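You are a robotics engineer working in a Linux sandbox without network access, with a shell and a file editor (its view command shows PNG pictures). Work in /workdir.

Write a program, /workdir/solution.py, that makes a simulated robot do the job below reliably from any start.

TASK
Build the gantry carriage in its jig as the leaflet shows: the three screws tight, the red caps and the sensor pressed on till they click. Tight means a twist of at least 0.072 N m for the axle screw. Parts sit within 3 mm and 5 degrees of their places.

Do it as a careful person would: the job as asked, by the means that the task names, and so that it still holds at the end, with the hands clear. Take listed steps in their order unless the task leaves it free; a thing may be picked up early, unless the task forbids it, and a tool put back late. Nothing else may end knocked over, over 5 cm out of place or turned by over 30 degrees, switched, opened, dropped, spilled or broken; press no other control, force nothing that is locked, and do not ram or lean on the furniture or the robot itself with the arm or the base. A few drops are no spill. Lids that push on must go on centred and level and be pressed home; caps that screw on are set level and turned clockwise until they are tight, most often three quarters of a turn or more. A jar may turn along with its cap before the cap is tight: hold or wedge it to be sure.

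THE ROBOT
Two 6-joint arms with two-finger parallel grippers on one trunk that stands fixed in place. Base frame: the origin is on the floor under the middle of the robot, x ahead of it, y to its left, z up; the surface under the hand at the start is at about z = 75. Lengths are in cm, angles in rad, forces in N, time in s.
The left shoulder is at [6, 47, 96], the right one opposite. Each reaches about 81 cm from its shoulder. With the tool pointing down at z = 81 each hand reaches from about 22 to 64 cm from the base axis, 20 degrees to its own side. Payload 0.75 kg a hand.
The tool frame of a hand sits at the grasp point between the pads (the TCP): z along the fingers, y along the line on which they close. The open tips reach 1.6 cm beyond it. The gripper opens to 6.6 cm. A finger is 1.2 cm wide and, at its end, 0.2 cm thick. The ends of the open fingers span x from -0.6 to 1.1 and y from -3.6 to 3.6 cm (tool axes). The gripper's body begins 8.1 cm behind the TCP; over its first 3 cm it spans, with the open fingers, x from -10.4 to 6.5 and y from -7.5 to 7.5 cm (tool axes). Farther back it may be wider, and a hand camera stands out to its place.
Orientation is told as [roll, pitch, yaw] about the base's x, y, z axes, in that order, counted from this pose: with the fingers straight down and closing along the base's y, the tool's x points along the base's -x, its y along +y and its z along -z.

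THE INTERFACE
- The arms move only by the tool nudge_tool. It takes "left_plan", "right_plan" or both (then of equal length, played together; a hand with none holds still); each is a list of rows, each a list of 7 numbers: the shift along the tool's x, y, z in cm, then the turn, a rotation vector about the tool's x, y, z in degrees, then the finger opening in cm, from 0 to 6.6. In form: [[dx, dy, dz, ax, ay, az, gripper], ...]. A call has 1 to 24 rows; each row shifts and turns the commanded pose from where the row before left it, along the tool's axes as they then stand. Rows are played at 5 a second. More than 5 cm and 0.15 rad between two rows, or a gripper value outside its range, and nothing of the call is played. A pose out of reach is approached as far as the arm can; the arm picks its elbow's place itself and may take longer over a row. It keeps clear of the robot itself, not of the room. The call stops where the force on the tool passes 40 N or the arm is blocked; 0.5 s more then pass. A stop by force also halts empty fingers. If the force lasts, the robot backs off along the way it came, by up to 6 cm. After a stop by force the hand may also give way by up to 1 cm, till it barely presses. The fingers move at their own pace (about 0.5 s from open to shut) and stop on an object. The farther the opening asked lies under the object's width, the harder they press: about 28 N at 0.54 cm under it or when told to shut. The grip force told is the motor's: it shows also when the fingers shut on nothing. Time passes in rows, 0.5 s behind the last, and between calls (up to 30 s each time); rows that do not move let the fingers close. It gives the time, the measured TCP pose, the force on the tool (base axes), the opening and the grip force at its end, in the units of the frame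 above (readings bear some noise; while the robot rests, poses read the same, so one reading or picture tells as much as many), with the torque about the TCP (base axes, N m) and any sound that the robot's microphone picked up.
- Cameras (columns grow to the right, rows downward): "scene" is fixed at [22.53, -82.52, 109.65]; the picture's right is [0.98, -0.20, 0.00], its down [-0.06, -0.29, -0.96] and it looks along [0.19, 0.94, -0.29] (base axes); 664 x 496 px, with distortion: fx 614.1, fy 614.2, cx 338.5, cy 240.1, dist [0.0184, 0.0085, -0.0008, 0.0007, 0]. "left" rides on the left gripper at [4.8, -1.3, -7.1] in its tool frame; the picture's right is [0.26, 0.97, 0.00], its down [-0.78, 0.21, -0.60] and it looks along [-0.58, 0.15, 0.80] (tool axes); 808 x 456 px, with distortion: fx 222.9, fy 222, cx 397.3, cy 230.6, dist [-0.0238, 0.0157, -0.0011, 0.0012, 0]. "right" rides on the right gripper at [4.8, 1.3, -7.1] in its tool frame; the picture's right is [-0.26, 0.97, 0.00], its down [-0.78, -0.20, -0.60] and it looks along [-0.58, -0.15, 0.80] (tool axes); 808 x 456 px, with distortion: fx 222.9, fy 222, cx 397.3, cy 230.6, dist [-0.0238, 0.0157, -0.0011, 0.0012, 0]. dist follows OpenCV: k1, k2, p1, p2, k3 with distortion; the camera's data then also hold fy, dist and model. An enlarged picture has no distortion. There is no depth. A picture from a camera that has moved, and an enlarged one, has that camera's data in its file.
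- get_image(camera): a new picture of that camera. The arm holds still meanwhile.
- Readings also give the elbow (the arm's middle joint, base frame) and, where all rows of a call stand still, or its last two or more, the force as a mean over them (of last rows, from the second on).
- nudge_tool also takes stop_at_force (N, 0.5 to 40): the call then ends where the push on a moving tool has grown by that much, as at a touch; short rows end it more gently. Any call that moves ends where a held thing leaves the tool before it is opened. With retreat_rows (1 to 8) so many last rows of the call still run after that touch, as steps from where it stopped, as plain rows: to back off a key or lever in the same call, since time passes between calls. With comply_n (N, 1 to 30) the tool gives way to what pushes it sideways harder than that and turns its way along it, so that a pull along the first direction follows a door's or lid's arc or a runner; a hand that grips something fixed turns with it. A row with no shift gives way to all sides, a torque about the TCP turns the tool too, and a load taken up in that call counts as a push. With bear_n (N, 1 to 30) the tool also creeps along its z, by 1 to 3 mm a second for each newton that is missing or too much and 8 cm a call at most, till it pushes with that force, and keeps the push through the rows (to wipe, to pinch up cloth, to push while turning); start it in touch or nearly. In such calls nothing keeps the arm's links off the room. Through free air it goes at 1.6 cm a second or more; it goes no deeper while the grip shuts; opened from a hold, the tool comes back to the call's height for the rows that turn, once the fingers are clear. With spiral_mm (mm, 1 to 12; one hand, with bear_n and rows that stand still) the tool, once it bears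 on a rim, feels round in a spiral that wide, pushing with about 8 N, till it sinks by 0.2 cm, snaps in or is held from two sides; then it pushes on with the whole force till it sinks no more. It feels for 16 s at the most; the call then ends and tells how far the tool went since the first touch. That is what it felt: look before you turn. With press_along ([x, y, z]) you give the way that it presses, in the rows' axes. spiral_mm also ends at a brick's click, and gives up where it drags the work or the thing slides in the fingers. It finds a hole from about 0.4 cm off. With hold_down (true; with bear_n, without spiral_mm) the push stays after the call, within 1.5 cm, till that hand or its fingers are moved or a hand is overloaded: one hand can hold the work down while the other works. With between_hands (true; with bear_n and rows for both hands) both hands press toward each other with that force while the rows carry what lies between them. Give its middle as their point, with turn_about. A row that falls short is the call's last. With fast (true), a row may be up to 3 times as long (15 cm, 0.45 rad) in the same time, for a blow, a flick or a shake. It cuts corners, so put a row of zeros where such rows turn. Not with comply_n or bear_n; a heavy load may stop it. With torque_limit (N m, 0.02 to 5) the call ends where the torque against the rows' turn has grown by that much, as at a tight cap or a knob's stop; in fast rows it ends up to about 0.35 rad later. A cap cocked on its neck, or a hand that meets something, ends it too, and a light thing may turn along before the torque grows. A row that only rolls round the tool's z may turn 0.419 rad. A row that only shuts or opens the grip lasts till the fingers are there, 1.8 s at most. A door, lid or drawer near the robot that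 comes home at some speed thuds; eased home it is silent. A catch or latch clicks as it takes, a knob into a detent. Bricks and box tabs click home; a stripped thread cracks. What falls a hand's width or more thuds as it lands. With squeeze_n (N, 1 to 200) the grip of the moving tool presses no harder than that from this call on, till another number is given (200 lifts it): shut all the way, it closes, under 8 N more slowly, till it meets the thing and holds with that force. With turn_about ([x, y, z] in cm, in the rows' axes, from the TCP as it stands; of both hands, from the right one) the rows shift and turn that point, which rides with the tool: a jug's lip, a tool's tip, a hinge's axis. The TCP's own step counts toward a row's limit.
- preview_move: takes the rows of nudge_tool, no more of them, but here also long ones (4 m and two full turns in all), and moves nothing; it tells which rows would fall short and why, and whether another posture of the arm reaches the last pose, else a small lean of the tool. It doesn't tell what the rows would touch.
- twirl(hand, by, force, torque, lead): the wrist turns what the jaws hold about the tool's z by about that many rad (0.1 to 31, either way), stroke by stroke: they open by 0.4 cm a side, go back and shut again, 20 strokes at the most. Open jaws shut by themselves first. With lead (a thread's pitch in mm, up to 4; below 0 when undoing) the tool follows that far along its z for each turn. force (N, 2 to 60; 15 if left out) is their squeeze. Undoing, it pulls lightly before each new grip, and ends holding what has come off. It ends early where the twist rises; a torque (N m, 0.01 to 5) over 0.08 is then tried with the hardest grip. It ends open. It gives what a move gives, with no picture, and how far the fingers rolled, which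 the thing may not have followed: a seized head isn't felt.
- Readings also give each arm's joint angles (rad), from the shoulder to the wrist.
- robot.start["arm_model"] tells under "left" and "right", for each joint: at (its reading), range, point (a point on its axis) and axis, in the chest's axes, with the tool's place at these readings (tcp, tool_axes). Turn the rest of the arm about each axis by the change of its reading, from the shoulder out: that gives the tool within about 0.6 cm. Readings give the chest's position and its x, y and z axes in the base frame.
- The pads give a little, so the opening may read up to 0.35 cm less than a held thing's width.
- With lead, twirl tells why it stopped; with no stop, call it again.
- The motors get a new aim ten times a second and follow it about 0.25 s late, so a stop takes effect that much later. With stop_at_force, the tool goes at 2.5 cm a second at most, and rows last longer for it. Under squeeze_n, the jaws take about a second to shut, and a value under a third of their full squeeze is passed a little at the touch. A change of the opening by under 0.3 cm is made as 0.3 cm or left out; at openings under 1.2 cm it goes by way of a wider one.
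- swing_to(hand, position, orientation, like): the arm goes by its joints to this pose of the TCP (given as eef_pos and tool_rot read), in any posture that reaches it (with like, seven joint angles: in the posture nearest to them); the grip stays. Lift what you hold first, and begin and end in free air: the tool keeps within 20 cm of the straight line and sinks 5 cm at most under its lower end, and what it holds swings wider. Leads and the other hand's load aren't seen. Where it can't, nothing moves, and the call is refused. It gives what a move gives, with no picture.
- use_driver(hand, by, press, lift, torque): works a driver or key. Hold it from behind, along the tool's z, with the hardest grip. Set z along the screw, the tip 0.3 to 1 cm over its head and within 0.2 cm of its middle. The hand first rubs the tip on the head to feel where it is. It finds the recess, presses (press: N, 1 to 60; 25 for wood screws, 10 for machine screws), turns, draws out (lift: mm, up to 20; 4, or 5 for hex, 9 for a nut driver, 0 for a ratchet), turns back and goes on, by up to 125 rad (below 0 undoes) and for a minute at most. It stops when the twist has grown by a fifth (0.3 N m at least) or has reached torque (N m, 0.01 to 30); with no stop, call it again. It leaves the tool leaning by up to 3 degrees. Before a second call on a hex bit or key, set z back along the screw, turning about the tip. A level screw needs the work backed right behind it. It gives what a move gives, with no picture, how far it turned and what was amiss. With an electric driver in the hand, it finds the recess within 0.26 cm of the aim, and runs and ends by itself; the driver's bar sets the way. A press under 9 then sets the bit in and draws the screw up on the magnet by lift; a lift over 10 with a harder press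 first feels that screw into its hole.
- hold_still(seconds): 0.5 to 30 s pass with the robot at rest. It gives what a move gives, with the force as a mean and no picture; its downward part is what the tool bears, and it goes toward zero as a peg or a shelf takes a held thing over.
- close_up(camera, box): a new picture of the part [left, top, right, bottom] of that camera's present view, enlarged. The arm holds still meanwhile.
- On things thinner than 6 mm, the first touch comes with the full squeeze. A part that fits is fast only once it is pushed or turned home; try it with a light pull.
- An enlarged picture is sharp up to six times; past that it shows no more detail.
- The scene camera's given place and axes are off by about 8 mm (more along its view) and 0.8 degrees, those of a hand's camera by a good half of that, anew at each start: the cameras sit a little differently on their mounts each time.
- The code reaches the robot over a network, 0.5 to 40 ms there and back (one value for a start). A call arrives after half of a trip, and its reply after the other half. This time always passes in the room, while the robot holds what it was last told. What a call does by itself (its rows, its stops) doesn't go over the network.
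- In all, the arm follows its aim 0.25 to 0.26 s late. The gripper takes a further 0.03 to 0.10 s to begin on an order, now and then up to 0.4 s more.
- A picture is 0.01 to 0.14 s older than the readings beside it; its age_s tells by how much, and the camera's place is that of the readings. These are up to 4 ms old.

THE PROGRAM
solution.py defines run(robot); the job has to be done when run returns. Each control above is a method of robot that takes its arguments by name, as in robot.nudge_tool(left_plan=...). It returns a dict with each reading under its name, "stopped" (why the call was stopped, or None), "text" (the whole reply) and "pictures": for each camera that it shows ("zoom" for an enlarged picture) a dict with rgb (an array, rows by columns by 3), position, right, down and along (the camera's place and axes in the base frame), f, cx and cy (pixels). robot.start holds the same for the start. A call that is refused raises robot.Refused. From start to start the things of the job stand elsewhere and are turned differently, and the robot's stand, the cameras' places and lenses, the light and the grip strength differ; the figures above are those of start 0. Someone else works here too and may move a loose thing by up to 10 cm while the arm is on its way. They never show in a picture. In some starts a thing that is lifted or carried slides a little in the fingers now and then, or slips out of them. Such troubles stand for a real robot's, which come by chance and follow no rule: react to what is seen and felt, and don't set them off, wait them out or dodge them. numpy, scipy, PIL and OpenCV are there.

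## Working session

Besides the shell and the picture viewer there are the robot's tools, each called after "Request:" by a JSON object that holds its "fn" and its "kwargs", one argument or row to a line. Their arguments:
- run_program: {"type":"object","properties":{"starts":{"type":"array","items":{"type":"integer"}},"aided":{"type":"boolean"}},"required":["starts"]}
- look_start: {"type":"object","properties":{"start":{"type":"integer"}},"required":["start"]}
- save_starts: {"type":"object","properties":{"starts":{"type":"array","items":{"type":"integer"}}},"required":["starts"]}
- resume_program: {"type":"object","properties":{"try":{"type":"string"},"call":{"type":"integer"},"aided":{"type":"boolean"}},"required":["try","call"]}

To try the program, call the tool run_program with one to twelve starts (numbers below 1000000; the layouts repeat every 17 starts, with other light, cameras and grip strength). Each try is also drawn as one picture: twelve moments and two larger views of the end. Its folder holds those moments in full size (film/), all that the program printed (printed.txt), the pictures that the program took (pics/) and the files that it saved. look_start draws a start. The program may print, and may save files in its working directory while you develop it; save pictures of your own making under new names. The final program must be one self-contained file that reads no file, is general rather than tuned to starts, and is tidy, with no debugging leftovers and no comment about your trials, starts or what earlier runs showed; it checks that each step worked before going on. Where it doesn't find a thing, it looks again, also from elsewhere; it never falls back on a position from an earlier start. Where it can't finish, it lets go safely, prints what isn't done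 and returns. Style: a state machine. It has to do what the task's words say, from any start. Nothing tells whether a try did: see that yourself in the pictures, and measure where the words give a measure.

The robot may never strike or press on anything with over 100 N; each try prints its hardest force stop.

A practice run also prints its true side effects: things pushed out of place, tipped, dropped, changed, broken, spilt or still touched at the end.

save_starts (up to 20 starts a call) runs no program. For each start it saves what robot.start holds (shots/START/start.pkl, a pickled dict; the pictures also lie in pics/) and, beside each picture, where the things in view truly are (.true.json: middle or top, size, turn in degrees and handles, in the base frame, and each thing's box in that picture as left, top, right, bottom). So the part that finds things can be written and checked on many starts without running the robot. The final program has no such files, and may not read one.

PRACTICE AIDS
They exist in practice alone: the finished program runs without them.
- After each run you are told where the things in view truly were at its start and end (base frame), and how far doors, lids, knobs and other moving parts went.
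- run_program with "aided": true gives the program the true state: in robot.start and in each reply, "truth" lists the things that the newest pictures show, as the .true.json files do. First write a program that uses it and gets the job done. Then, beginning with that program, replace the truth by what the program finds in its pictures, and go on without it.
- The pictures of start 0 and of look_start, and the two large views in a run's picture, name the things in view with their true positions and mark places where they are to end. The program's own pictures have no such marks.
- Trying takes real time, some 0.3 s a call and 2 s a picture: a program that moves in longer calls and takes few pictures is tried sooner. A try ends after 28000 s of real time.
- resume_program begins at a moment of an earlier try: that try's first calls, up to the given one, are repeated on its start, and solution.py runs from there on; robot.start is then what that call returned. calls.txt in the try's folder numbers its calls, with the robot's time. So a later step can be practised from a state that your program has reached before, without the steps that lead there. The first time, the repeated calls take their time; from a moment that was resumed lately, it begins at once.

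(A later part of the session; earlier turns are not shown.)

```bash
cd /workdir/dev; cat src/50_calibration.py src/60_bench.py src/65_room.py
```

```text
# ------------------------------------------------------------------------------------ calibration

def spot_jig(picture, level):
    """The jig's match in a picture that shows the whole of its purple plate, or None."""
    red, green, blue = np.moveaxis(picture.rgb + 4, 2, 0)
    purple = cv2.morphologyEx(((blue > 1.35 * green) & (red > 1.1 * green)).astype(np.uint8), cv2.MORPH_CLOSE, np.ones((5, 5)))
    for outline in sorted(cv2.findContours(purple, cv2.RETR_EXTERNAL, cv2.CHAIN_APPROX_NONE)[0], key=len)[::-1][:6]:
        centre, size, angle = cv2.minAreaRect(picture.on_level(outline[:, 0], level + BASE_TOP)[:, :2].astype(np.float32))
        if abs(np.sort(size) - (11, 13)).max() < 2:
            guesses = shift([*centre, level]) @ turn(2, deg(angle + np.arange(4) * 90))
            match = picture.best_match(JIG, guesses, spread(4, 1.5), screens=picture.screens(), reach=10)
            if match.score > 0.7:
                return match
    return None


class Calibration:
    """Finds the joint offsets, the sag and the camera mounts that make all sightings of the jig agree."""
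    READING_NOISE = spread(0.1, 0.05)

    def __init__(self, hands):
        self.hands, self.sightings = hands, []
        self.jig = self.first_jig = None

    def add(self, picture, match, of_jig=True):
        """Notes a match of the jig, or else of the hand's own fingers."""
        covariance = match.covariance + np.diag((self.READING_NOISE * (1 if of_jig else 0.3)) ** 2)
        self.sightings.append((picture.hand, picture.joints, picture.hand.arm.load(picture.joints), of_jig,
                               invert(match.pose) @ picture.camera, invert(np.linalg.cholesky(covariance))))
        if of_jig and self.jig is None:
            self.jig = self.first_jig = shift([*origin(match.pose)[:2], BENCH_TOP]) @ turn(2, heading(match.pose[:3, 0]))

    def count(self, hand, of_jig):
        return sum(sighting[0] is hand and sighting[3] == of_jig for sighting in self.sightings)

    def solve(self):
        groups = [[np.array(column) for column in zip(*(s[1:] for s in self.sightings if s[0] is hand))]
                  for hand in self.hands]
        scale = np.r_[Hand.CALIBRATION_SPREAD, Hand.CALIBRATION_SPREAD, spread((0.05, 0.05, 10), (10, 10, 0.15))]

        def misfits(unknowns):
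            *calibrations, move = np.split(unknowns * scale, [18, 36])
            result = [unknowns]
            for hand, calibration, group in zip(self.hands, calibrations, groups):
                if group:
                    joints, loads, of_jig, cameras, weights = group
                    tools = hand.arm.pose(joints + calibration[:6] + calibration[6:12] * loads)
                    things = np.where(of_jig[:, None, None], self.first_jig @ from_twist(move), tools)
                    errors = to_twist(cameras @ invert(tools @ hand.mount(calibration)) @ things)
                    result.append((weights @ errors[..., None]).ravel())
            return np.concatenate(result)

        start = np.r_[self.hands[0].calibration, self.hands[1].calibration, np.zeros(6)] / scale
        fit = least_squares(misfits, start, loss='soft_l1', f_scale=2.5)
        self.hands[0].calibration, self.hands[1].calibration, move = np.split(fit.x * scale, [18, 36])
        self.jig = self.first_jig @ shift(move[3:]) @ turn(2, move[2])
        return fit.fun[len(scale):]


# ------------------------------------------------------------------------------------------ bench

class Carving:
    """Finds what else stands on the bench. A cell is free if the mat shows through it, or two unlike backgrounds do."""
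    CORNER, COUNT = np.array([18.0, -62.0]), (66, 124, 23)
    MAT, PALE, WOOD, OTHER = 1, 2, 4, 8

    def __init__(self, level):
        self.cells = np.moveaxis(np.indices(self.COUNT), 0, -1) + np.r_[self.CORNER + 0.5, level + 0.3]
        self.shown = np.zeros(self.COUNT, np.uint8)
        self.views = np.zeros(self.COUNT, int)

    def add(self, picture, known):
        """Notes what shows through each cell, leaving out the mask of the known things."""
        red, blue = np.moveaxis(picture.tint, 2, 0)
        telling = ~known & ~picture.silhouette(picture.screens(), 20)
        bright = telling & (picture.rgb[..., 1] > 95)
        state = (self.OTHER * telling).astype(np.uint8)
        for code, mask, size in ((self.PALE, bright & (np.hypot(red, blue) < 0.15), 5),
                                 (self.WOOD, bright & (abs(red - 0.25) < 0.17) & (abs(blue + 0.45) < 0.2), 5),
                                 (self.MAT, picture.strangeness < 1, 3)):
            state[cv2.erode(mask.astype(np.uint8), np.ones((size, size))) > 0] = code
        undecided = self.shown & self.MAT == 0
        pixels = picture.pixels(self.cells[undecided])
        ahead = apply(invert(picture.camera), self.cells[undecided])[:, 2] > 3
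        columns, rows = np.clip(pixels.round(), 0, picture.size - 1).astype(int).T
        seen = state[rows, columns] * (picture.contains(pixels) & ahead)
        self.shown[undecided] |= seen
        self.views[undecided] += seen > 0

    def heights(self, things):
        """How high it may be on each square of the bench, apart from the places of these known things."""
        explained = np.zeros(self.COUNT[:2], bool)
        for shape, pose in things:
            planes = ConvexHull(apply(pose, shape.points)[:, :2]).equations
            explained |= (self.cells[:, :, 0, :2] @ planes[:, :2].T + planes[:, 2]).max(2) < 1.3
        bare = self.shown[:, :, 0] & self.MAT > 0
        standing = (bare.cumsum(0) > 8) & ~bare & ~explained & (self.views[:, :, 0] >= 2)  # behind some of the mat
        unlike = self.shown & (self.PALE | self.WOOD) == self.PALE | self.WOOD
        solid = (self.shown & self.MAT == 0) & ~unlike & (self.views >= 2)
        heights = np.full(bare.shape, 2.0)
        for layer in range(2, self.COUNT[2]):
            heights[solid[:, :, layer] & (layer - heights < np.where(heights > 5, 7, 2))] = layer + 1
        standing = ndimage.binary_opening(standing, np.ones((2, 2)))
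        rows = np.indices(bare.shape)[0]
        behind_front = rows - np.maximum.accumulate(rows * ~standing, 0)
        wooden = ndimage.binary_dilation(standing & (self.shown[:, :, 0] & self.WOOD > 0), iterations=2)
        heights = np.where(wooden, heights, np.minimum(heights, 1.5 + 1.5 * behind_front))  # the leaflet leans back
        return ndimage.grey_closing(standing * heights, (1, 5))


class Bench:
    """What is known of the bench: the jig and its fittings, the parts and the room that other things take up."""

    def __init__(self, jig):
        self.jig, self.level = jig, origin(jig)[2]
        self.fittings = {shape: jig @ place for shape, place in JIG_FITTINGS}
        self.parts = []
        self.carving = Carving(self.level)
        self.jig_slide = np.eye(4)  # how the last scan saw the jig displaced

    def loose(self, kind=None):
        """The loose parts, the surest first."""
        return sorted((part for part in self.parts if not part.fitted and kind in (None, part.kind)),
                      key=lambda part: -part.credit)

    def things(self, without=(), jig_slide=np.eye(4)):
        return [(JIG, jig_slide @ self.jig), *self.fittings.items()] + [
            (part.kind.shape, jig_slide @ part.pose if part.fitted else part.pose)
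            for part in self.parts if part not in without]

    def screens(self, picture, without=None):
        """The things that may hide the edges of another."""
        return picture.screens() + [(shape, pose, 0.03) for shape, pose in self.things() if shape is not without]

    @staticmethod
    def in_plain_view(eye, point):
        return norm(eye - point) < 46 and angle_between(eye - point, UP) < deg(52)

    def follow(self, picture):
        """Puts the known things where this picture shows them, and forgets those that are gone."""
        eye = origin(picture.camera)
        self.jig_slide = shift(picture.slide_onto(JIG, self.jig, 1.0)[0])
        for shape, place in JIG_FITTINGS:
            if shape in self.fittings:
                slide, inside, _ = picture.slide_onto(shape, self.jig @ place, 1.2)
                self.fittings[shape] = shift(slide) @ self.jig @ place
                if inside > 0.6:
                    del self.fittings[shape]
        covered = picture.own_fingers | picture.silhouette([(JIG, self.jig_slide @ self.jig), *self.fittings.items()])
        followed = []
        for part in sorted(self.loose(), key=lambda part: part.kind is SCREW):
            rim = picture.pixels(part.middle + circle(0.7 * part.kind.radius + 0.3, 0, corners=12))
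            if (self.in_plain_view(eye, part.middle) and picture.contains(rim).all()
                    and not picture.sample(covered, rim[None]).any()):
                slide, inside, around = picture.slide_onto(part.kind.shape, part.pose, 1.2, hidden=picture.silhouette(followed))
                if inside > 0.96:
                    self.parts.remove(part)
                elif around > 0.45:
                    part.pose = shift(slide) @ part.pose
                    followed.append((part.kind.shape, part.pose))

    def scan(self, hand, sweep=None):
        """Takes a picture with an empty hand, follows the known things and identifies the new ones."""
        picture = hand.look()
        self.follow(picture)
        known = picture.silhouette(self.things(jig_slide=self.jig_slide), 2)
        for outline, colour in picture.blobs(self.level + 0.5, known, sweep):
            centre, size, angle = cv2.minAreaRect(outline[:, :2].astype(np.float32))
            place = np.r_[centre, self.level]
            taken = any(norm((part.middle - place)[:2]) < part.kind.radius + 0.2 for part in self.loose())
            kinds = [kind for kind in KINDS if colour in (kind.colour, 'grey') and min(size) > kind.radius - 1
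                     and 0.5 * kind.radius < max(size) < 2.6 * kind.radius + 2]
            if kinds and not taken and self.in_plain_view(origin(picture.camera), place):
                self.identify(hand, kinds, place, deg(angle))
        self.carving.add(picture, picture.silhouette(self.things(jig_slide=self.jig_slide), 4))

    def identify(self, hand, kinds, place, yaw):
        """Tries these kinds of part on an enlarged picture of a place. One that fits must lie free on the mat."""
        picture = hand.zoom(place + lathe([(max(kind.radius for kind in kinds) + 1, z) for z in (0, 2)]))
        unknown = ~picture.silhouette(self.things(jig_slide=self.jig_slide) + picture.screens())
        base = picture.silhouette([(JIG_BASE, self.jig_slide @ self.jig)])
        for kind in kinds:
            guesses = kind.guesses(place, yaw)
            if picture.colour_name(unknown & picture.silhouette([(kind.shape, guess) for guess in guesses])) != kind.colour:
                continue
            match = self.locate(picture, kind, guesses, 1.0)
            around = picture.slide_onto(kind.shape, match.pose, 0, ground=kind is SCREW and base)[2]
            found = Part(kind, kind.settled(match.pose, self.level), credit=match.score * around)
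            colour = picture.colour_name(picture.silhouette([(kind.shape, match.pose)]) & (picture.own_fingers == 0))
            print('    identify %s %.2f %.2f' % (kind.name, match.score, around), found.middle, colour)  # DEV
            if match.score > kind.least_score and around > (0.6 if kind is SCREW else 0.4) and colour == kind.colour:
                rivals = [part for part in self.loose() if norm(part.middle - found.middle) < 0.9]
                if all(part.kind is kind or part.credit < found.credit for part in rivals):
                    self.parts = [part for part in self.parts if part not in rivals] + [found]
                return

    def locate(self, picture, kind, guesses, doubt):
        """The best match of a part that lies on the bench, within so many cm of one of the guesses."""
        if kind is SCREW:
            return self.locate_screw(picture, guesses)
        if kind is SENSOR:
            slides = [picture.slide_onto(kind.shape, guess, doubt, glossy=True) for guess in guesses]
            best = np.argmax([around - 2 * inside for _, inside, around in slides])
            pivot = shift(apply(guesses[best], kind.middle))
            guesses = shift(slides[best][0]) @ pivot @ turn(2, deg([0, -7, 7])) @ invert(pivot) @ guesses[best]
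            doubt = 0.15
        pivot = shift(apply(guesses[0], kind.middle))
        pixels = picture.focal[0] / norm(origin(pivot) - origin(picture.camera))
        sigma = spread((0.1, 0.1, 0.1 if kind.folds == ROUND else 15), (doubt, doubt, 0.15))
        screens = picture.screens() + [(shape, pose, 0.1) for shape, pose in self.fittings.items()]
        return picture.best_match(kind.shape, guesses, sigma, screens=screens, pivot=pivot,
                                  reach=int(np.clip(0.1 * kind.radius * pixels, 4, 20)), slide=int(doubt * pixels))

    def locate_screw(self, picture, guesses):
        """Finds a screw by its shading. From close by, its edges then tell how far away it is."""
        (_, jig), *things = self.things(jig_slide=self.jig_slide)
        match = picture.match_screw(guesses, picture.screens() + [thing for thing in things if thing[0] is not SCREW_SHAPE], jig)
        sight = apply(match.pose, SCREW.middle) - origin(picture.camera)
        if norm(sight) < 18:
            exact = picture.best_match(SCREW_SHAPE, shift(np.outer((0, -0.03, 0.03), sight)) @ match.pose,
                                       spread((0.1, 0.1, 5), (0.4, 0.4, 0.25)), screens=picture.screens(0.08),
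                                       pivot=shift(apply(match.pose, SCREW.middle)), reach=8)
            print('    edges %.2f' % exact.score, 10 * (origin(exact.pose) - origin(match.pose)))  # DEV
            if exact.score > 0.6 and abs(origin(exact.pose - match.pose)[2]) < 0.45:
                return Match(exact.pose, max(match.score, exact.score))
        return match


# ------------------------------------------------------------------------------------------- room

def cloud(points, beside, below):
    """Points with the room that each needs sideways and underneath."""
    return np.c_[points, np.full((len(points), 2), (beside, below))]


def lattice(*spans):
    return np.array(list(itertools.product(*(np.linspace(a, b, 2 + int((b - a) / 2.6)) for a, b in spans))))


def gripper_cloud(hand, opening, tight=False):
    """The surface of a hand's fingers, body and camera in its tool frame, with the usual or the least margins."""
    layers = []
    for depth in (0, 0.3, 0.7, 1.2, 1.8, 2.5, 3.3, 4.2, 5.2, 6.3, 7.5, 8.7):
        corners = finger_section(depth, opening)
        finger = np.vstack([corners, (corners[:2] + corners[2:]) / 2])
        layers.append(cloud(np.vstack([finger, finger * [1, -1, 1]]), min(0.12 + 0.1 * depth, 0.7),
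                            min(0.15 * depth - 0.05, 0.7)))
    camera = apply(hand.nominal_mount, lattice((-1.1, 1.1), (-1.1, 1.1), (-2.2, 0.3)))
    rail, tail = lattice((-2.6, 2.5), (-7.5, 7.5), (-10, -8.1)), lattice((-10.4, -5), (-2.2, 2.2), (-13, -9.6))
    surface = np.vstack(layers + [cloud(np.vstack([camera, rail, tail]), 0.7, 0.8), cloud(np.outer((-14, -17, -20), UP), 4, 4)])
    if tight:
        surface[:, 3:] -= np.clip(0.75 * surface[:, 3:], 0, 0.6)
    return surface


class Relief:
    """The room between the things: for every height, the distance to the nearest thing that stands higher."""
    CORNER, CELL = np.array([-4.0, -62.0]), 0.25
    FAR_SIDE = 34  # beyond this the other arm is parked

    def __init__(self, bench, *without, to_come=()):
        self.level = bench.level
        x, y = np.meshgrid(np.arange(self.CORNER[0], Carving.CORNER[0]), np.arange(-61.5, 62), indexing='ij')
        robot = np.where((abs(abs(y) - 47) < 12) & (x < 14), 22.0, 10.5)
        heights = np.kron(np.vstack([robot, bench.carving.heights(bench.things())]), np.ones((4, 4)))
        solids = [apply(pose, solid) for shape, pose in (*bench.things(without), *to_come) for solid in shape.solids]
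        known = np.zeros_like(heights)
        for solid in sorted(solids, key=lambda solid: solid[:, 2].max()):
            corners = 16 * ((solid[:, :2] - self.CORNER) / self.CELL - 0.5)
            cv2.fillConvexPoly(known, cv2.convexHull(corners[:, ::-1].round().astype(np.int32)),
                               round(solid[:, 2].max() - self.level, 1), cv2.LINE_8, 4)
        heights = np.maximum(heights, known)
        self.heights = np.unique(heights)
        self.distances = np.full((len(self.heights) + 1,) + heights.shape, -3, np.float32)
        for distances, height in zip(self.distances[1:], self.heights):
            outside, inside = (cv2.distanceTransform(side.astype(np.uint8), cv2.DIST_L2, 5)
                               for side in (heights <= height, heights > height))
            distances[:] = outside - np.clip(inside - 1, 0, 3)

    def distance(self, points):
        i, j = (np.clip((points[..., k] - self.CORNER[k]) / self.CELL, 0, self.distances.shape[k + 1] - 1).astype(int)
                for k in (0, 1))
        return self.CELL * self.distances[np.searchsorted(self.heights, points[..., 2] - self.level), i, j]

    def room(self, hand, postures, surface, slack=0.0):
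        """How much farther the hand and its forearm could go sideways in each posture; below 0 they may touch."""
        _, _, elbow, wrist, _, _, tool = hand.arm.frames(postures)
        forearm = np.stack([(1 - k) * origin(wrist) + k * origin(elbow) for k in (0.2, 0.4, 0.6)], -2)
        points = np.concatenate([apply(tool, surface[:, :3]), forearm], -2)
        beside, below = np.vstack([surface[:, 3:], np.full((3, 2), 5.0)]).T[:, None] + np.reshape(slack, (-1, 1))
        points[..., 2] -= below
        return (np.minimum(self.distance(points), self.FAR_SIDE + hand.side * points[..., 1]) - beside).min(-1)

    def route(self, hand, target, surface):
        """A short and low way to a posture that keeps clear of everything, and the stride to take it with."""
        ends = np.array([hand.posture, target])
        room_at_ends = min(0, *self.room(hand, ends, surface))

        def corners(postures):
            return apply(hand.arm.pose(postures), np.array([TIP, [-10, 0, -8]]))

        def free(starts, stops, count, squeeze=0.13):
            path = np.linspace(starts, stops, count + 2)[1:-1].reshape(-1, 6)
            from_ends = norm(corners(path)[:, None] - corners(ends), axis=3).max(2).min(1)
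            room = self.room(hand, path, surface, np.clip(0.3 * from_ends - 0.5, 0, slack))
            return (room.reshape(count, -1) >= room_at_ends - squeeze).all(0)

        sideways = np.vstack([np.zeros(3), circle(7, 0, corners=8), circle(16, 0, corners=8)])
        offsets = (sideways + np.outer((0, 2.5, 5, 9, 14, 20, 26), UP)[:, None]).reshape(-1, 3)
        swings = np.array([(waist, -shoulder, 0, 0, 0, 0) for waist in (0, -0.1, 0.1) for shoulder in (0.1, 0.25, 0.5)])
        exits = [np.clip(np.vstack([hand.arm.solve(shift(offsets) @ hand.arm.pose(end)), end + swings]),
                         hand.arm.LOWEST, hand.arm.HIGHEST) for end in ends]
        exits = [near[np.isfinite(near).all(1)] for near in exits]
        for slack, squeeze_out, stride in ((1.6, 0.13, 3.5), (0.5, 0.13, 1.2), (0.2, 0.6, 1.0)):
            first, second = exits[0][free(ends[0], exits[0], 16, squeeze_out)], exits[1][free(ends[1], exits[1], 16)]
            ways = np.stack(np.broadcast_arrays(ends[0], first[:, None], second, ends[1]), 2).reshape(-1, 4, 6)
            ways = ways[norm(np.diff(corners(ways)[:, :, 0], axis=1), axis=2).sum(1).argsort()]
            for batch in np.split(ways, range(20, len(ways), 200)):
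                for count in (1, 4, 12):
                    batch = batch[free(batch[:, 1], batch[:, 2], count)]
                for way in batch:
                    if free(way[1], way[2], 80):
                        return way[1:], stride
        raise NoWay(f'the {hand.name} hand has no free way')
```

```bash
cd /workdir/dev; cat src/70_plan.py src/80_survey.py src/85_steps.py
```

```text
# --------------------------------------------------------------------------------------- planning

GAP = 0.9  # how much wider than a part the fingers open
HOVER = 3.0
BRUSH = 0.45  # how much room may be lacking where there is no other way
RELAY_COST = 6.0
DRAG_COST = 10.0
AWKWARD = 9.0  # the cost from which on a part is hard to pick


class Purpose(Enum):
    FIT = auto()
    RELAY = auto()
    DRAG = auto()


@dataclass
class Move:
    """One carrying of a part: by which hand and grasp, from which pose to which."""
    hand: Hand
    part: Part
    grasp: Grasp
    source: np.ndarray
    target: np.ndarray
    purpose: Purpose
    cost: float


def grasp_costs(hand, relief, kind, pose, rise=HOVER, precise=False, tight=False):
    """What speaks against holding a part at this pose, for each of its symmetries and grasps."""
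    tools = pose @ kind.symmetries[:, None] @ np.array([grasp.pose for grasp in kind.grasps])
    costs = np.full(tools.shape[:2], np.inf)
    widths = np.array([grasp.width for grasp in kind.grasps])
    for width in np.unique(widths):
        rolls = tools[..., 2, 1] * (1 if width > 0 else 0.3)  # shut fingers need not be level
        chosen = (widths == width) & (abs(rolls) < 0.52) & (tools[..., 2, 2] < -0.57)
        tool = tools[chosen]
        postures = hand.arm.solve(tool)
        cost = np.maximum(hand.arm.strain(postures), hand.arm.strain(hand.arm.solve(lifted(tool, rise))))
        cost += 0.4 * (angle_between(tool[:, :3, 2], -UP) / deg(30)) ** 2 + 30 * rolls[chosen] ** 2
        cost += np.clip(norm((origin(tool) - hand.arm.shoulder)[:, :2], axis=1) / 15 - 3.3, 0, None) ** 2
        sight = apply(tool, TIP) - origin(tool @ hand.nominal_mount)
        cost += (0.8 if precise else 0.2) * (angle_between(sight, -UP) / deg(30)) ** 2
        if not precise:
            below = (invert(lifted(tool, rise)) @ np.r_[apply(pose, kind.middle), 1])[:, :3]
            cost += 3 * fingers(width + GAP).hides(origin(hand.nominal_mount), below, 0.05)
        reached = np.isfinite(cost)
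        if reached.any():
            room = relief.room(hand, postures[reached], gripper_cloud(hand, width + GAP, tight))
            cost[reached] += np.where(room < -BRUSH * tight, np.inf, 3 * np.clip(1 - room / 1.1, 0, 1) ** 2 - 25 * room * (room < 0))
        costs[chosen] = np.where(reached, cost, np.inf)
    return costs + [grasp.cost for grasp in kind.grasps]


def pressing_grasp(hands, relief, kind, seat):
    """The hand, the opening and the tool's pose in the part's frame with which to press a part into its seat."""
    opening = {CAP: 0.0, SENSOR: 1.7}.get(kind, 1.25)
    grasps = [grasp for lean in LEANS
              for grasp in pinches(2 * kind.middle, opening - GAP, 0, [lean], offsets=[-0.35 * np.sign(lean)])]
    costs = np.array([grasp_costs(hand, relief, replace(kind, grasps=grasps), lifted(seat, 0.2)) for hand in hands])
    costs += np.abs(LEANS) / 8
    if not np.isfinite(costs.min()):
        raise Trouble(f'no hand has room to press the {kind.name}')
    h, symmetry, g = np.unravel_index(costs.argmin(), costs.shape)
    return hands[h], opening, kind.symmetries[symmetry] @ grasps[g].pose


def free_places(relief, kind, count=10):
    """Places on the bench, well apart, where there is room to set a part down."""
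    places = lattice((28.5, 50), (-36, 36), (relief.level + 0.2,) * 2)[::2]
    merit = np.minimum(relief.distance(places) - kind.radius, 5) - 0.02 * abs(places[:, 1])
    merit[relief.distance(places) < kind.radius + 1.5] = -np.inf
    for _ in range(count):
        if np.isfinite(merit.max()):
            place = places[merit.argmax()]
            merit[norm(places - place, axis=1) < 7] = -np.inf
            yield place - 0.2 * UP


def picking_costs(hands, relief, part, kind, tight=False):
    """What speaks against picking a part with each hand, symmetry and grasp of a kind. Failed attitudes count too."""
    costs = np.array([grasp_costs(hand, relief, kind, part.pose, tight=tight) for hand in hands])
    tools = part.pose @ kind.symmetries[:, None] @ np.array([grasp.pose for grasp in kind.grasps])
    return costs + sum(2.5 * np.exp(-3 * ((tools - failed)[..., :3, :3] ** 2).sum((2, 3))) for failed in part.failed_grasps)


def plan_move(hands, bench, part, seat, lead_in, relays):
    """The first move of the cheapest way to bring a part to its seat, if allowed by way of other places."""
    kind, relief = part.kind, Relief(bench, part)

    def costs_at(pose, rise=HOVER, precise=False):
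        return np.array([grasp_costs(hand, relief, kind, pose, rise, precise) for hand in hands])

    poses, costs, rest = [seat], [costs_at(seat, lead_in + 1.5, True)], np.zeros(1)
    if relays:
        for place, tip in itertools.product(free_places(relief, kind), kind.rests):
            for yaw in np.arange(0, 360, 30) if tip else np.arange(0, 360 / kind.folds, 20):
                poses.append(kind.lying(place, deg(yaw), tip))
                costs.append(costs_at(poses[-1]))
        rest = np.r_[0, np.full(len(poses) - 1, np.inf)]
    least = np.array(costs).min(2)
    for _ in range(2 * relays):
        onward = (least + rest[:, None, None]).min(0)
        rest[1:] = RELAY_COST + (least[1:] + onward).min((1, 2))
    picking = picking_costs(hands, relief, part, kind)
    totals = picking.min(1) + least + rest[:, None, None]
    node, h, g = np.unravel_index(totals.argmin(), totals.shape)
    return Move(hands[h], part, kind.grasps[g], part.pose @ kind.symmetries[picking[h, :, g].argmin()],
                poses[node] @ kind.symmetries[costs[node][h, :, g].argmin()], Purpose.RELAY if node else Purpose.FIT, totals.min())


def rough_grasps(part):
    """Grasps across a part from all sides, with the fingertips just off the mat. Those that meet it squarely are best."""
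    if part.kind is PLATE:
        return PLATE.grasps
    points, grasps = apply(part.pose, lathe(HEAD) if part.kind is SCREW else part.kind.shape.points), []
    offsets = 0.32 * np.array(list(itertools.product((-1, 0, 1), (-1, 0, 1), (0,))))
    for angle in deg(np.arange(0, 360, 15)):
        side = turn(2, heading(part.pose[:3, 1]) - np.pi / 2 + angle)
        low, high = np.percentile(apply(invert(side), points), (0, 100), axis=0)
        width = np.ceil(5 * (high - low)[1] - 0.1) / 5
        tips = fingers(width + GAP, 0.02).points - TIP
        askew = {SCREW: 8 * np.tan(angle) ** 2, SENSOR: 3 * np.sin(2 * angle) ** 2 + np.sin(angle) ** 2}.get(part.kind, 0)
        for pitch, roll in itertools.product(deg(np.arange(-54, 55, 3)), np.linspace(-0.42, 0.42, 5) / width):
            attitude = pointing(0, pitch, roll)
            place = np.r_[(low + high)[:2] / 2 + (0.25 * np.sin(pitch), 0), low[2] + 0.1 - (tips @ attitude[2, :3]).min()]
            poses = invert(part.pose) @ side @ shift(place + offsets) @ attitude @ shift(-TIP)
            grasps += [Grasp(pose, width, askew + 4 * norm(offset), rough=True) for pose, offset in zip(poses, offsets)]
    return grasps


def plan_clearing(hands, relief, part):
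    """The cheapest move that takes a part from an awkward place to one where it is easy to pick."""
    kind = replace(part.kind, folds=1, grasps=rough_grasps(part))
    picking = picking_costs(hands, relief, part, kind, tight=True)[:, 0]
    best = picking.min(0).argsort()[:20]
    kind.grasps, picking = [kind.grasps[g] for g in best], picking[:, best]
    moves = [Move(hands[0], part, kind.grasps[0], part.pose, part.pose, Purpose.RELAY, np.inf)]
    for place, yaw in itertools.product(free_places(relief, part.kind), deg(np.arange(0, 360, 30))):
        target = shift(place * (1, 1, 0)) @ turn(2, yaw) @ shift(part.middle * (-1, -1, 0)) @ part.pose
        totals = picking + [grasp_costs(hand, relief, kind, target, tight=True)[0] for hand in hands]
        if totals.min() < min(move.cost for move in moves):
            h, g = np.unravel_index(totals.argmin(), totals.shape)
            onward = min(grasp_costs(hand, relief, part.kind, target).min() for hand in hands)
            moves.append(Move(hands[h], part, kind.grasps[g], part.pose, target, Purpose.RELAY, totals.min() + onward))
    return min(moves, key=lambda move: move.cost)


def dragging_grasps(hand, part, direction):
    """Ways to set the shut fingertips on the mat behind a part, or on top of a wheel."""
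    points = apply(part.pose, part.kind.shape.points)
    if part.kind is WHEEL:
        contact = np.r_[(part.middle + 0.75 * direction)[:2], points[:, 2].max()]
    else:
        contact = np.r_[(part.middle + (((points - part.middle) @ direction).min() - 0.8) * direction)[:2], points[:, 2].min()]
    swings, leans, spins = deg(np.mgrid[-48:49:4, 0:55:3, 0:360:8]).reshape(3, -1)
    attitudes = pointing(heading(contact - hand.arm.shoulder) + swings, leans) @ turn(2, spins)
    lowest = apply(attitudes, fingers(0, 0.02).points - TIP)[..., 2].min(1)
    tools = shift(contact + np.outer(0.1 - lowest, UP)) @ attitudes @ shift(-TIP)
    edgewise = (attitudes[:, :3, 0] @ direction) ** 2 * (part.kind is not WHEEL)
    return [Grasp(pose, -GAP, 2 * cost, rough=True) for pose, cost in zip(invert(part.pose) @ tools, edgewise)]


def plan_dragging(hands, relief, part):
    """The cheapest way to drag a part that cannot be gripped where it lies towards a place where it can."""
    moves = [Move(hands[0], part, None, part.pose, part.pose, Purpose.DRAG, np.inf)]
    upright, foot = part.kind if len(part.kind.tips) == 1 else CAP, np.r_[part.middle[:2], relief.level]
    for hand, direction in itertools.product(hands, circle(1, 0, corners=16)):
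        kind = replace(part.kind, folds=1, grasps=dragging_grasps(hand, part, direction))
        costs = picking_costs([hand], relief, part, kind, tight=True)[0, 0]
        best = costs.argsort()[:200]
        kind.grasps, costs = [kind.grasps[g] for g in best], costs[best]
        for length in range(1, 7):
            target, place = shift(length * direction) @ part.pose, foot + length * direction
            costs = np.maximum(costs, grasp_costs(hand, relief, kind, target, tight=True)[0])
            if relief.distance(place + 0.2 * UP) < part.kind.radius or not np.isfinite(costs.min()):
                break
            onward = min(grasp_costs(other, relief, upright, shift(place), tight=True).min() for other in hands)
            if direction @ (WORK_MIDDLE - foot) > 0:
                onward = min(onward, 30 - length)
            moves.append(Move(hand, part, kind.grasps[costs.argmin()], part.pose, target, Purpose.DRAG,
                              DRAG_COST + costs.min() + onward + (length - 4.5) ** 2 / 3))
    return min(moves, key=lambda move: move.cost)


def driving_attitude(hand, relief, head):
    """The heading of the upright driver over a screw's head with which the hand is most at ease."""
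    attitudes = turn(2, heading(head - hand.arm.shoulder) + deg(np.arange(-60, -9, 5)))
    postures = np.array([hand.arm.solve(moved_to(attitudes, head + height * UP) @ DRIVER.grasps[0].pose) for height in (-1, 3)])
    costs = hand.arm.strain(postures).max(0)
    reached = np.isfinite(costs)
    if not reached.any():
        raise Trouble('the driver does not reach the screw')
    costs[reached] += 10 * np.clip(1 - relief.room(hand, postures[0, reached], gripper_cloud(hand, DRIVER.grasps[0].width)), 0, None)
    print('    attitude', np.arange(-60, -9, 5)[costs.argmin()], costs.min(), np.degrees(postures[0, costs.argmin()]))  # DEV
    return attitudes[costs.argmin()]


def plan_freeing(hands, bench, part):
    """Carries a part from an awkward place, or first a smaller obstacle beside it. Failing that, drags it."""
    cluster = [other for other in bench.loose() if other is part or other.kind is not PLATE
               and norm(other.middle - part.middle) < other.kind.radius + part.kind.radius + 0.3]
    move = min((plan_clearing(hands, Relief(bench, other), other) for other in cluster), key=lambda move: move.cost)
    if move.cost > 2 * DRAG_COST:
        return min(move, plan_dragging(hands, Relief(bench, part), part), key=lambda move: move.cost)
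    return move


# ----------------------------------------------------------------------------------------- survey

SURVEY_HEIGHT = BENCH_TOP + 26
WORK_MIDDLE = np.array([42.0, 0.0, BENCH_TOP])
# A view is given by the swing of the lean away from the arm's line, that lean and the hand's spin, in degrees.
JIG_VIEWS = ((0, 20, 0), (30, 25, -70), (-30, 25, 70), (0, 35, 150))
BENCH_VIEWS = (((34, 38), (0, 0, 0)), ((58, 38), (0, 20, 0)), ((40, 26), (0, 10, 60)), ((30, 10), (0, 15, 0)),
               ((46, 6), (0, 20, 0)), ((58, 8), (0, 30, 0)), ((56, 22), (0, 30, -60)), ((68, 20), (0, 25, 90)),
               ((66, 36), (0, 12, 90)), ((64, -2), (0, 32, 90)), ((40, 24), (0, 0, 90)), ((26, 30), (0, 0, 90)))


def overlooking(hand, point, height, view):
    """A posture at this height of the tool, with the point in the camera's free view."""
    swing, lean, spin = deg(view)
    attitude = pointing(heading(point - hand.arm.shoulder) + hand.side * swing, lean) @ turn(2, hand.side * spin)
    sight, eye = apply(attitude, [-0.12, 0, 1]), origin(attitude @ hand.mount())
    return hand.arm.solve(moved_to(attitude, point - eye - sight * (point[2] - height - eye[2]) / sight[2]))


def parked(hand):
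    return hand.arm.solve(shift([29, 45 * hand.side, SURVEY_HEIGHT + 2]) @ pointing(0))


def glide(hand, posture):
    """Goes to a posture above everything on the bench and comes to rest; tells whether it is in reach."""
    if not np.isfinite(hand.arm.strain(posture)):
        return False
    hand.follow([posture])
    hand.rest()
    return True


def sight_fingers(hand, calibration):
    """Finds the hand's own fingers, first in the whole picture and then in an enlarged one."""
    hand.set_fingers(4.0)
    shape, picture = fingers(hand.opening), hand.look()
    rough = picture.best_match(shape, picture.tool @ shift(np.outer(np.linspace(-1.2, 1.2, 7), UP)), spread(0.7, 0.5),
                               slide=35, reach=6)
    picture = hand.zoom(apply(rough.pose, fingers(4.0, 2.5).points))
    guesses = shift(np.outer((0, -0.04, 0.04), apply(rough.pose, TIP) - origin(picture.camera))) @ rough.pose
    match = picture.best_match(shape, guesses, spread(0.7, 0.4), slide=30, reach=40)
    if match.score > 0.9:
        calibration.add(picture, match, of_jig=False)


def calibrate(hands):
    """Calibrates both hands and returns the jig's pose."""
    calibration = Calibration(hands)
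    for hand in hands:
        hand.anchor(max(SURVEY_HEIGHT + 1 - origin(hand.pose)[2], 0))
        glide(hand, parked(hand))
    for hand in hands:
        for place, view in BENCH_VIEWS:
            sight_fingers(hand, calibration)
            if calibration.count(hand, of_jig=False):
                break
            glide(hand, overlooking(hand, np.r_[place[0], place[1] * hand.side, BENCH_TOP], SURVEY_HEIGHT, view))
        hand.grip = 0.0
        for attempt, view in enumerate(2 * JIG_VIEWS):
            middle = WORK_MIDDLE + [0, 4 * attempt * hand.side, 0] if calibration.jig is None else origin(calibration.jig)
            if glide(hand, overlooking(hand, middle, SURVEY_HEIGHT, view)):
                picture = hand.look() if calibration.jig is None else hand.zoom(middle + lathe([(13, 0), (13, 4)]))
                if match := spot_jig(picture, BENCH_TOP):
                    calibration.add(picture, match)
            if calibration.count(hand, of_jig=True) >= len(JIG_VIEWS):
                break
        glide(hand, parked(hand))
        if calibration.count(hand, of_jig=True) < 2 or not calibration.count(hand, of_jig=False):
            raise Trouble(f'the {hand.name} hand could not be calibrated on the jig')
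    calibration.solve()
    return calibration


def survey(hands, bench, offset=(0, 0), near=None, sweep=None):
    """Scans the whole bench, or only what lies near a point. The hands begin and end parked."""
    for hand in hands:
        hand.grip = 0.0
        for place, view in BENCH_VIEWS:
            point = np.r_[np.add(place, offset) * (1, hand.side), bench.level]
            if (near is None or norm(point - near) < 20) and glide(hand, overlooking(hand, point, SURVEY_HEIGHT, view)):
                bench.scan(hand, sweep)
        glide(hand, parked(hand))


# ---------------------------------------------------------------------------------------- leaflet

class State(Enum):
    PREPARE = auto()
    NEXT_STEP = auto()
    SEARCH = auto()
    CLEAR = auto()
    PLAN = auto()
    SIGHT_POSTS = auto()
    APPROACH = auto()
    DRAG = auto()
    PICK = auto()
    SET_DOWN = auto()
    FIT = auto()
    PRESS = auto()
    INSPECT = auto()
    LOOK_AGAIN = auto()
    LAY_PLATE = auto()
    INSPECT_PLATE = auto()
    SHIFT_PLATE = auto()
    TAKE_DRIVER = auto()
    LIFT_DRIVER = auto()
    AIM_DRIVER = auto()
    DRIVE = auto()
    RETURN_DRIVER = auto()
    STEP_DONE = auto()
    RECOVER = auto()
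    RECOVER_DRIVER = auto()
    FINISH = auto()
    DONE = auto()


@dataclass
class Step:
    """A step of the job, the state it begins in and the place of its part on the jig or on the plate."""
    name: str
    begins: State
    kind: Kind = None
    place: np.ndarray = None
    lead_in: float = 0.0  # how far above its place the part engages
    on_plate: bool = False


LAYING_PLATE = Step(PLATE.name, State.PLAN, PLATE, shift(POST_TOP * UP))
TAKING_DRIVER = Step('taking the electric driver', State.TAKE_DRIVER, DRIVER)


def leaflet():
    posts = list(zip(('rear left', 'rear right', 'front'), POSTS))
    pins = list(zip(('left', 'right'), PINS))
    spacers = (ROUND_SPACER, ROUND_SPACER, HEX_SPACER)
    yield Step('laying the parts ready', State.CLEAR)
    for layer, kinds, z in (('lower ', spacers, 1.4), ('', (WHEEL,) * 3, 2.4), ('upper ', spacers, 3.5)):
        for (name, post), kind in zip(posts, kinds):
            yield Step(f'{layer}{kind.name} on the {name} post', State.PLAN, kind, shift([*post, z]) @ turn(2, deg(30)),
                       POST_TOP - z)
    yield LAYING_PLATE
    for name, post in posts:
        yield Step(f'{SCREW.name} in the {name} post', State.PLAN, SCREW, shift([*post, 0]), PLATE_TOP, True)
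    yield TAKING_DRIVER
    for name, post in posts:
        yield Step(f'tightening the {name} screw', State.AIM_DRIVER, DRIVER, shift([*post, 0]), on_plate=True)
    yield Step('putting the electric driver back', State.RETURN_DRIVER, DRIVER)
    for name, pin in pins:
        yield Step(f'{IDLER.name} on the {name} pin', State.PLAN, IDLER, shift([*pin, PIN_FOOT]), PIN_TOP - PIN_FOOT, True)
    yield Step(SENSOR.name, State.PLAN, SENSOR, shift([*STUD, PLATE_TOP]), STUD_TOP - PLATE_TOP, True)
    for name, pin in pins:
        yield Step(f'{CAP.name} on the {name} pin', State.PLAN, CAP, shift([*pin, 2.3]), PIN_TOP - 2.3, True)
```

```bash
cd /workdir/dev; sed -n 1,330p src/90_assembly.py
```

```text
# ---------------------------------------------------------------------------------- state machine

class Assembly:
    """Each state has a method of its name, which does its work, checks it and returns the next state."""
    # How often a state may be entered for one step of the leaflet before the job is given up.
    PATIENCE = {State.PREPARE: 3, State.SEARCH: 4, State.PLAN: 40, State.PRESS: 4, State.SHIFT_PLATE: 6,
                State.TAKE_DRIVER: 6, State.LIFT_DRIVER: 8, State.AIM_DRIVER: 10, State.RETURN_DRIVER: 4, State.RECOVER: 20}
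    MOST_TROUBLES = 80

    def __init__(self, robot):
        self.robot = robot
        self.hands = [Hand(robot, 'left'), Hand(robot, 'right')]
        self.steps = list(leaflet())
        self.state, self.visits = State.PREPARE, Counter()
        self.step, self.hand = self.steps[0], self.hands[0]
        self.bench = self.move = self.part = self.trouble = None
        self.posts = self.plate = None  # the poses of the jig and the plate as the working hand last saw them
        self.in_hand = None  # the held part's pose in the tool frame
        self.searches = self.troubles = 0

    def advance(self):
        self.visits[self.state] += 1
        if self.visits[self.state] > self.PATIENCE.get(self.state, np.inf) or self.troubles > self.MOST_TROUBLES:
            self.state = State.FINISH
        try:
            self.state = getattr(self, self.state.name.lower())()
        except (Trouble, self.robot.Refused, ValueError, cv2.error) as trouble:
            isinstance(trouble, (ValueError, cv2.error)) and print(__import__('traceback').format_exc()[-700:])  # DEV
            print(f'{self.step.name}: {trouble}')
            self.trouble, self.troubles = trouble, self.troubles + 1
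            self.state = State.DONE if self.state is State.FINISH else State.RECOVER

    # .................................................................................... moving

    @property
    def laid_plate(self):
        return next(part for part in self.bench.parts if part.kind is PLATE and part.fitted)

    @property
    def support(self):
        """The shape and pose of what the present step's part goes onto."""
        return (PLATE_SHAPE, self.laid_plate.pose) if self.step.on_plate else (JIG, self.bench.jig)

    def travel(self, hand, posture):
        """Takes a hand to a posture, with the other one out of its way."""
        for other in self.hands:
            if other is not hand and abs(other.posture - parked(other)).max() > 0.1:
                self.go(other, parked(other))
        self.go(hand, posture)

    def go(self, hand, posture):
        held = self.part if self.in_hand is not None and hand is self.hand else None
        surface = gripper_cloud(hand, max(hand.grip, hand.opening))
        if held:
            surface = np.vstack([surface, cloud(apply(self.in_hand, held.kind.shape.surface), 0.5, 0.4)])
        relief = Relief(self.bench, held)
        if not np.isfinite(posture).all() or relief.room(hand, posture[None], surface) < -0.65 - BRUSH:
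            raise NoWay(f'the {hand.name} hand cannot get there')
        way, stride = relief.route(hand, posture, surface)
        print('      way', origin(hand.arm.pose(way)).round().tolist(), stride)  # DEV
        hand.follow(way, stride=stride)
        hand.rest()

    def holds_part(self):
        return self.in_hand is not None and self.move.grasp.holds(self.hand.opening)

    def doubt_part(self, factor):
        """Notes that the move has failed, and forgets its part when little credit is left."""
        part = self.move.part
        part.failed_grasps.append(self.move.source @ self.move.grasp.pose)
        part.credit *= factor
        if part.credit < 0.3 and part in self.bench.loose():
            self.bench.parts.remove(part)

    def grip_part(self, pose):
        """Shuts the fingers on the part, which lies at this pose."""
        hand, grasp = self.hand, self.move.grasp
        hand.set_fingers(0.0)
        print('    gripped', hand.opening, 10 * hand.miss(pose @ grasp.pose, TIP)[3:])  # DEV
        if not grasp.holds(hand.opening) or (self.part.kind is SCREW and RIM_ONLY[0] < hand.opening < RIM_ONLY[1]):
            raise Trouble(f'the {self.part.kind.name} was not gripped')
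        in_hand = invert(hand.pose) @ pose
        self.in_hand = shift([0, -apply(in_hand, apply(grasp.pose, TIP))[1], 0]) @ in_hand

    def let_go(self):
        self.part.pose = self.hand.pose @ self.in_hand
        self.hand.set_fingers(self.move.grasp.width + GAP)
        self.in_hand = None

    def graze(self):
        """Lowers the fingertips onto the mat beside a low part. Where they touch tells how far off the part is."""
        hand, move = self.hand, self.move
        sight = self.part.middle - origin(hand.pose @ hand.mount())
        tool = move.source @ move.grasp.pose
        lean = tool[:3, 2] * (1, 1, 0)
        tool = shift(lean * max(norm(lean) - 0.3, 0)) @ tool  # leaning fingers have to reach further round the part
        tool = lifted(tool, apply(move.source, self.part.kind.shape.points)[:, 2].min()
                      - apply(tool, fingers(hand.grip, 0.3).points)[:, 2].min())
        hand.settle(lifted(tool, 0.5), across=0.12, height=0.2, tries=3)
        felt = hand.sink(tool, TIP, 0.6)
        print('    felt %.2f' % felt, 10 * hand.miss(tool, TIP)[3:])  # DEV
        if felt > 0.5:
            raise Trouble('the fingertips are held up above the mat')
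        slide = shift(sight * np.clip(felt, -0.6, 0.4) / sight[2])
        move.source, tool = slide @ move.source, slide @ tool
        hand.settle(lifted(tool, 0.2), across=0.1, height=0.15, tries=4, push=0)
        hand.step_towards(lifted(tool, -0.05), push=1 + 8 * abs(tool[2, 1]))
        if hand.miss(tool, TIP)[5] < -0.15:
            hand.sink(tool, TIP, 0)

    def draw_bit(self):
        """Draws the bit out of the recess, turning it back within its play so that it does not bind."""
        hand = self.hand
        for _ in range(4):
            hand.rest()
            tip = shift(origin(hand.pose @ self.in_hand))
            tool = tip @ turn(2, deg(3)) @ invert(tip) @ hand.pose
            hand.follow(hand.arm.solve(lifted(tool, np.array([0, 0, 0.5, 1.0, 1.6, 2.2]))), push=0)
            print('    drawn', -hand.miss(tool, TIP)[5], hand.force)  # DEV
            if hand.miss(tool, TIP)[5] < -1.2:
                return hand.rest()
        raise Trouble('the bit sticks in the screw')

    def release_driver(self):
        """Opens the fingers and draws the hand straight back from the driver."""
        hand = self.hand
        hand.payload, hand.grip, self.in_hand, self.move = 0.0, Hand.OPEN, None, None
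        self.bench.parts = [part for part in self.bench.parts if part.kind is not DRIVER]
        hand.rest()
        hand.follow(hand.arm.solve(hand.pose @ shift(np.outer((-1.5, -3, -5, -7), UP))))
        hand.rest()

    # ................................................................................... looking

    def sight(self, picture, shape, pose):
        """Where the jig or the plate, which is thought to be at this pose, shows in a picture."""
        if self.in_hand is not None:
            self.part.pose = self.hand.pose @ self.in_hand
        options = dict(sigma=spread(0.5, 0.6), screens=self.bench.screens(picture, shape), reach=6)
        match = picture.match(shape, pose, slide=12, **options)
        if match.score < 0.8:
            guesses = [match.pose, *shift(np.vstack([circle(0.35, 0, corners=6), circle(0.7, 0, corners=8)])) @ pose]
            match = picture.best_match(shape, guesses, **options)
        print('    support %.2f' % match.score, 10 * origin(invert(pose) @ match.pose), np.degrees(to_twist(invert(pose) @ match.pose)[:3]))  # DEV
        if match.score < 0.6:
            raise Trouble('the carriage cannot be made out')
        return match.pose

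    def sight_support(self):
        return self.sight(self.hand.look(), *self.support)

    def look_over_posts(self):
        """A picture from just above where the plate is laid."""
        self.travel(self.hand, self.hand.arm.solve(lifted(self.move.target @ self.move.grasp.pose, HOVER)))
        return self.hand.look()

    def sight_part(self, seen_before=False):
        """Looks closely at the part to be moved; tells whether it lies as the move assumes."""
        bench, move, part, kind = self.bench, self.move, self.part, self.part.kind
        picture = self.hand.zoom(part.middle + lathe([(kind.radius + 0.8, z) for z in (-0.8, 0.8)]))
        match = bench.locate(picture, kind, [move.source], 1.0)
        print('    located %.2f' % match.score, 10 * (origin(match.pose) - origin(move.source)))  # DEV
        if len(kind.tips) > 1 and match.score < 0.9:
            place = np.r_[apply(match.pose, kind.middle)[:2], bench.level]
            other = bench.locate(picture, kind, kind.guesses(place, 0), 0.5)
            if (other.score > max(match.score + 0.04, kind.least_score)
                    and angle_between(other.pose[:3, 2], match.pose[:3, 2]) > deg(20)):
                print('    lies otherwise %.2f %.2f' % (other.score, match.score))  # DEV
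                part.pose = kind.settled(other.pose, bench.level)
                return False
        if match.score < kind.least_score - 0.07:
            if not seen_before:
                self.doubt_part(0.6)
                bench.scan(self.hand)
            return seen_before
        turned = norm(to_twist(match.pose @ invert(move.source))[:3])
        move.source, part.pose = match.pose, kind.settled(match.pose, bench.level)
        return turned < deg(12)

    def sight_held(self, fresh=False):
        """Measures how the part sits between the fingers. An earlier measure stands unless the part has slid."""
        hand, kind = self.hand, self.part.kind
        if not self.holds_part():
            raise Trouble(f'the {kind.name} has slipped out of the fingers')
        picture = hand.zoom(apply(hand.pose @ self.in_hand, kind.middle + 1.6 * (kind.shape.points - kind.middle)))
        pivot, scale = picture.tool @ shift(apply(self.in_hand @ self.move.grasp.pose, TIP)), picture.focal[0] / 10
        options = dict(screens=picture.screens(0.08), pivot=pivot, reach=int(0.07 * scale) + 3)
        crosswise = np.cross(self.in_hand[:3, 2], [0, 1, 0])
        sways, slips, sigma = (0,), np.zeros((1, 3)), spread((1, 6, 1), (0.2, 0.04, 0.08))
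        if kind is SCREW:
            sways, slips, sigma = (0, -10, 10), np.outer((0, -0.1, 0.1), (1, 0, 0)), spread(6, (0.2, 0.04, 0.08))
        elif kind is PLATE:
            slips, sigma = np.outer((0, -0.5, 0.5, 1.0), UP), spread((1, 6, 1), (0.4, 0.04, 0.4))
        guesses = [pivot @ from_twist(np.r_[deg(sway * crosswise + [0, pitch, 0]), slip]) @ invert(pivot)
                   @ picture.tool @ self.in_hand for pitch in (0, -10, 10) for sway in sways for slip in slips]
        match = max(picture.best_match(kind.close_shape, guesses, sigma, **options),
                    picture.best_match(kind.close_shape, guesses[::len(sways)], sigma, slide=int(0.35 * scale), **options),
                    key=lambda match: match.score)
        print('    held %.2f' % match.score, 10 * (origin(invert(picture.tool) @ match.pose) - origin(self.in_hand)), np.degrees(to_twist(invert(picture.tool) @ match.pose @ invert(self.in_hand))[:3]))  # DEV
        if not fresh and kind is not PLATE:
            unmoved = picture.match(kind.close_shape, guesses[0], spread(0.1, 0.005), **options)
            print('    unmoved %.2f' % unmoved.score)  # DEV
            if unmoved.score > max(match.score - 0.12, 0.45):
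                return
        if match.score < (0.7 if kind is PLATE else 0.5):
            raise Trouble(f'the {kind.name} does not sit between the fingers')
        self.in_hand = invert(picture.tool) @ match.pose

    def sight_screw(self, picture, screens):
        """The match of the present step's screw in its hole, loose or run down."""
        loose = self.plate @ self.step.place
        match = picture.best_match(SCREW_SHAPE, lifted(loose, -np.linspace(0, SCREW_TRAVEL, 4)), spread(1, (0.08, 0.08, 0.2)),
                                   screens=[*screens, (PLATE_SHAPE, self.plate, 0)], reach=8, slide=10)
        print('    head %.2f' % match.score, origin(invert(loose) @ match.pose))  # DEV
        return match

    @staticmethod
    def sight_driver(picture, guess, sigma, screens=()):
        match = picture.best_match(DRIVER_SHAPE, lifted(guess, np.array([0, -0.7, 0.7])), sigma, slide=20, reach=8,
                                   screens=[*picture.screens(), *screens], pivot=guess @ shift(DRIVER_GRIP * UP))
        print('    driver %.2f' % match.score, 10 * origin(invert(guess) @ match.pose), np.degrees(to_twist(invert(guess) @ match.pose)[:3]))  # DEV
        if match.score < 0.7:
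            raise Trouble('the electric driver cannot be made out')
        return match.pose

    def sight_standing_driver(self):
        stand = self.bench.jig @ STAND_PLACE
        return self.sight_driver(self.hand.look(), stand @ DRIVER_PLACE, spread((1.5, 1.5, 10), 1.0), [(STAND_BLOCK, stand, 0.1)])

    def sight_held_driver(self):
        """Measures how the driver sits between the fingers. Returns the picture."""
        if not self.holds_part():
            raise Trouble('the electric driver has slipped out of the fingers')
        picture = self.hand.look()
        self.in_hand = invert(picture.tool) @ self.sight_driver(picture, picture.tool @ self.in_hand,
                                                                spread((0.5, 3, 0.5), (0.5, 0.05, 0.7)))
        return picture

    # .................................................................................... states

    def prepare(self):
        self.bench = None
        bench = Bench(calibrate(self.hands).jig)
        survey(self.hands, bench)
        self.bench = bench
        print('parts', [len(self.bench.loose(kind)) for kind in KINDS])  # DEV
        return State.NEXT_STEP

    def next_step(self):
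        if not self.steps:
            return State.FINISH
        self.step = self.steps[0]
        if self.in_hand is None:
            self.move = None
        return self.step.begins

    def search(self):
        """Surveys the bench again, each time from other places."""
        for hand in self.hands:
            self.go(hand, parked(hand))
        self.searches += 1
        if self.visits[State.SEARCH] == 3:
            self.bench.parts = [part for part in self.bench.parts if part.fitted]
        offset = 4 * np.array([np.cos(2.4 * self.searches), np.sin(2.4 * self.searches)])
        survey(self.hands, self.bench, offset, sweep=(2.4, 7.5)[self.visits[State.SEARCH] % 2])
        print('parts', [len(self.bench.loose(kind)) for kind in KINDS])  # DEV
        return State.NEXT_STEP

    def begin(self, move):
        self.move, self.hand, self.part = move, move.hand, move.part
        self.hand.grip = move.grasp.width + GAP
        print('    move', self.hand.name, move.part.kind.name, move.purpose.name, 'rough' * move.grasp.rough, '%.1f' % move.cost, origin(move.source), origin(move.target), 'tilts', [round(np.degrees(angle_between((p @ move.grasp.pose)[:3, 2], -UP))) for p in (move.source, move.target)])  # DEV
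        return State.SIGHT_POSTS if move.purpose is Purpose.FIT and move.part.kind is PLATE else State.APPROACH

    def clear(self):
        """Sees that all parts are there, and takes those from their places that would be hard to pick in their turn."""
        placings = [step for step in self.steps if step.begins is State.PLAN]
        wanted = Counter(step.kind for step in placings)
        if self.visits[State.SEARCH] < 2 and any(len(self.bench.loose(kind)) < wanted[kind] for kind in KINDS):
            return State.SEARCH
        built = [(step.kind.shape, lifted(self.bench.jig, POST_TOP * step.on_plate) @ step.place) for step in placings]
        for kind in KINDS if self.visits[State.CLEAR] < 16 else ():
            turns = [k for k, step in enumerate(placings) if step.kind is kind]
            gone = [part for part in self.bench.loose() if all(step.kind is not part.kind for step in placings[turns[0]:])]
            for part in self.bench.loose(kind)[:wanted[kind]]:
                relief = Relief(self.bench, part, *gone, to_come=built[:turns[-1]])
                if picking_costs(self.hands, relief, part, kind).min() > AWKWARD:
                    move = plan_freeing(self.hands, self.bench, part)
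                    if np.isfinite(move.cost):
                        return self.begin(move)
        return State.STEP_DONE

    def plan(self):
        """Chooses among the surest parts: one that can be fitted at once, else by way of other places."""
        if self.step.kind is SCREW and self.visits[State.FIT] >= 2:  # the plate may have shifted on the posts
            self.laid_plate.fitted = False
            self.steps.insert(0, LAYING_PLATE)
            return State.NEXT_STEP
        seat = self.support[1] @ self.step.place
        wanted = sum(step.kind is self.step.kind and step.begins is State.PLAN for step in self.steps)
        fitting = partial(plan_move, seat=seat, lead_in=self.step.lead_in)
        for planner, limit in ((partial(fitting, relays=False), RELAY_COST + 2), (partial(fitting, relays=True), np.inf),
                               (plan_freeing, np.inf)):
            moves = [move for part in self.bench.loose(self.step.kind)[:wanted]
                     if (move := planner(self.hands, self.bench, part)).cost < limit]
            if moves:
                return self.begin(min(moves, key=lambda move: move.cost))
        print('    no move for', [part.middle for part in self.bench.loose(self.step.kind)])  # DEV
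        return State.SEARCH

    def sight_posts(self):
        """Sees where the jig is from the posture in which the plate will be laid, for the plate will hide it."""
        self.posts = self.sight(self.look_over_posts(), JIG, self.bench.jig)
        return State.APPROACH

    def approach(self):
        hand, move = self.hand, self.move
        self.travel(hand, hand.arm.solve(lifted(move.source @ move.grasp.pose, HOVER)))
        planned = self.part.middle
        self.bench.scan(hand)
        move.source = shift(self.part.middle - planned) @ move.source
        if self.part not in self.bench.parts or not self.sight_part():
            return State.NEXT_STEP
        hand.settle(lifted(move.source @ move.grasp.pose, 1.3), across=0.2, height=0.3)
        if move.purpose is Purpose.DRAG:
            return State.DRAG
        if self.part.kind is SCREW:
            hand.rest()
            if not self.sight_part(seen_before=True):
                return State.NEXT_STEP
```

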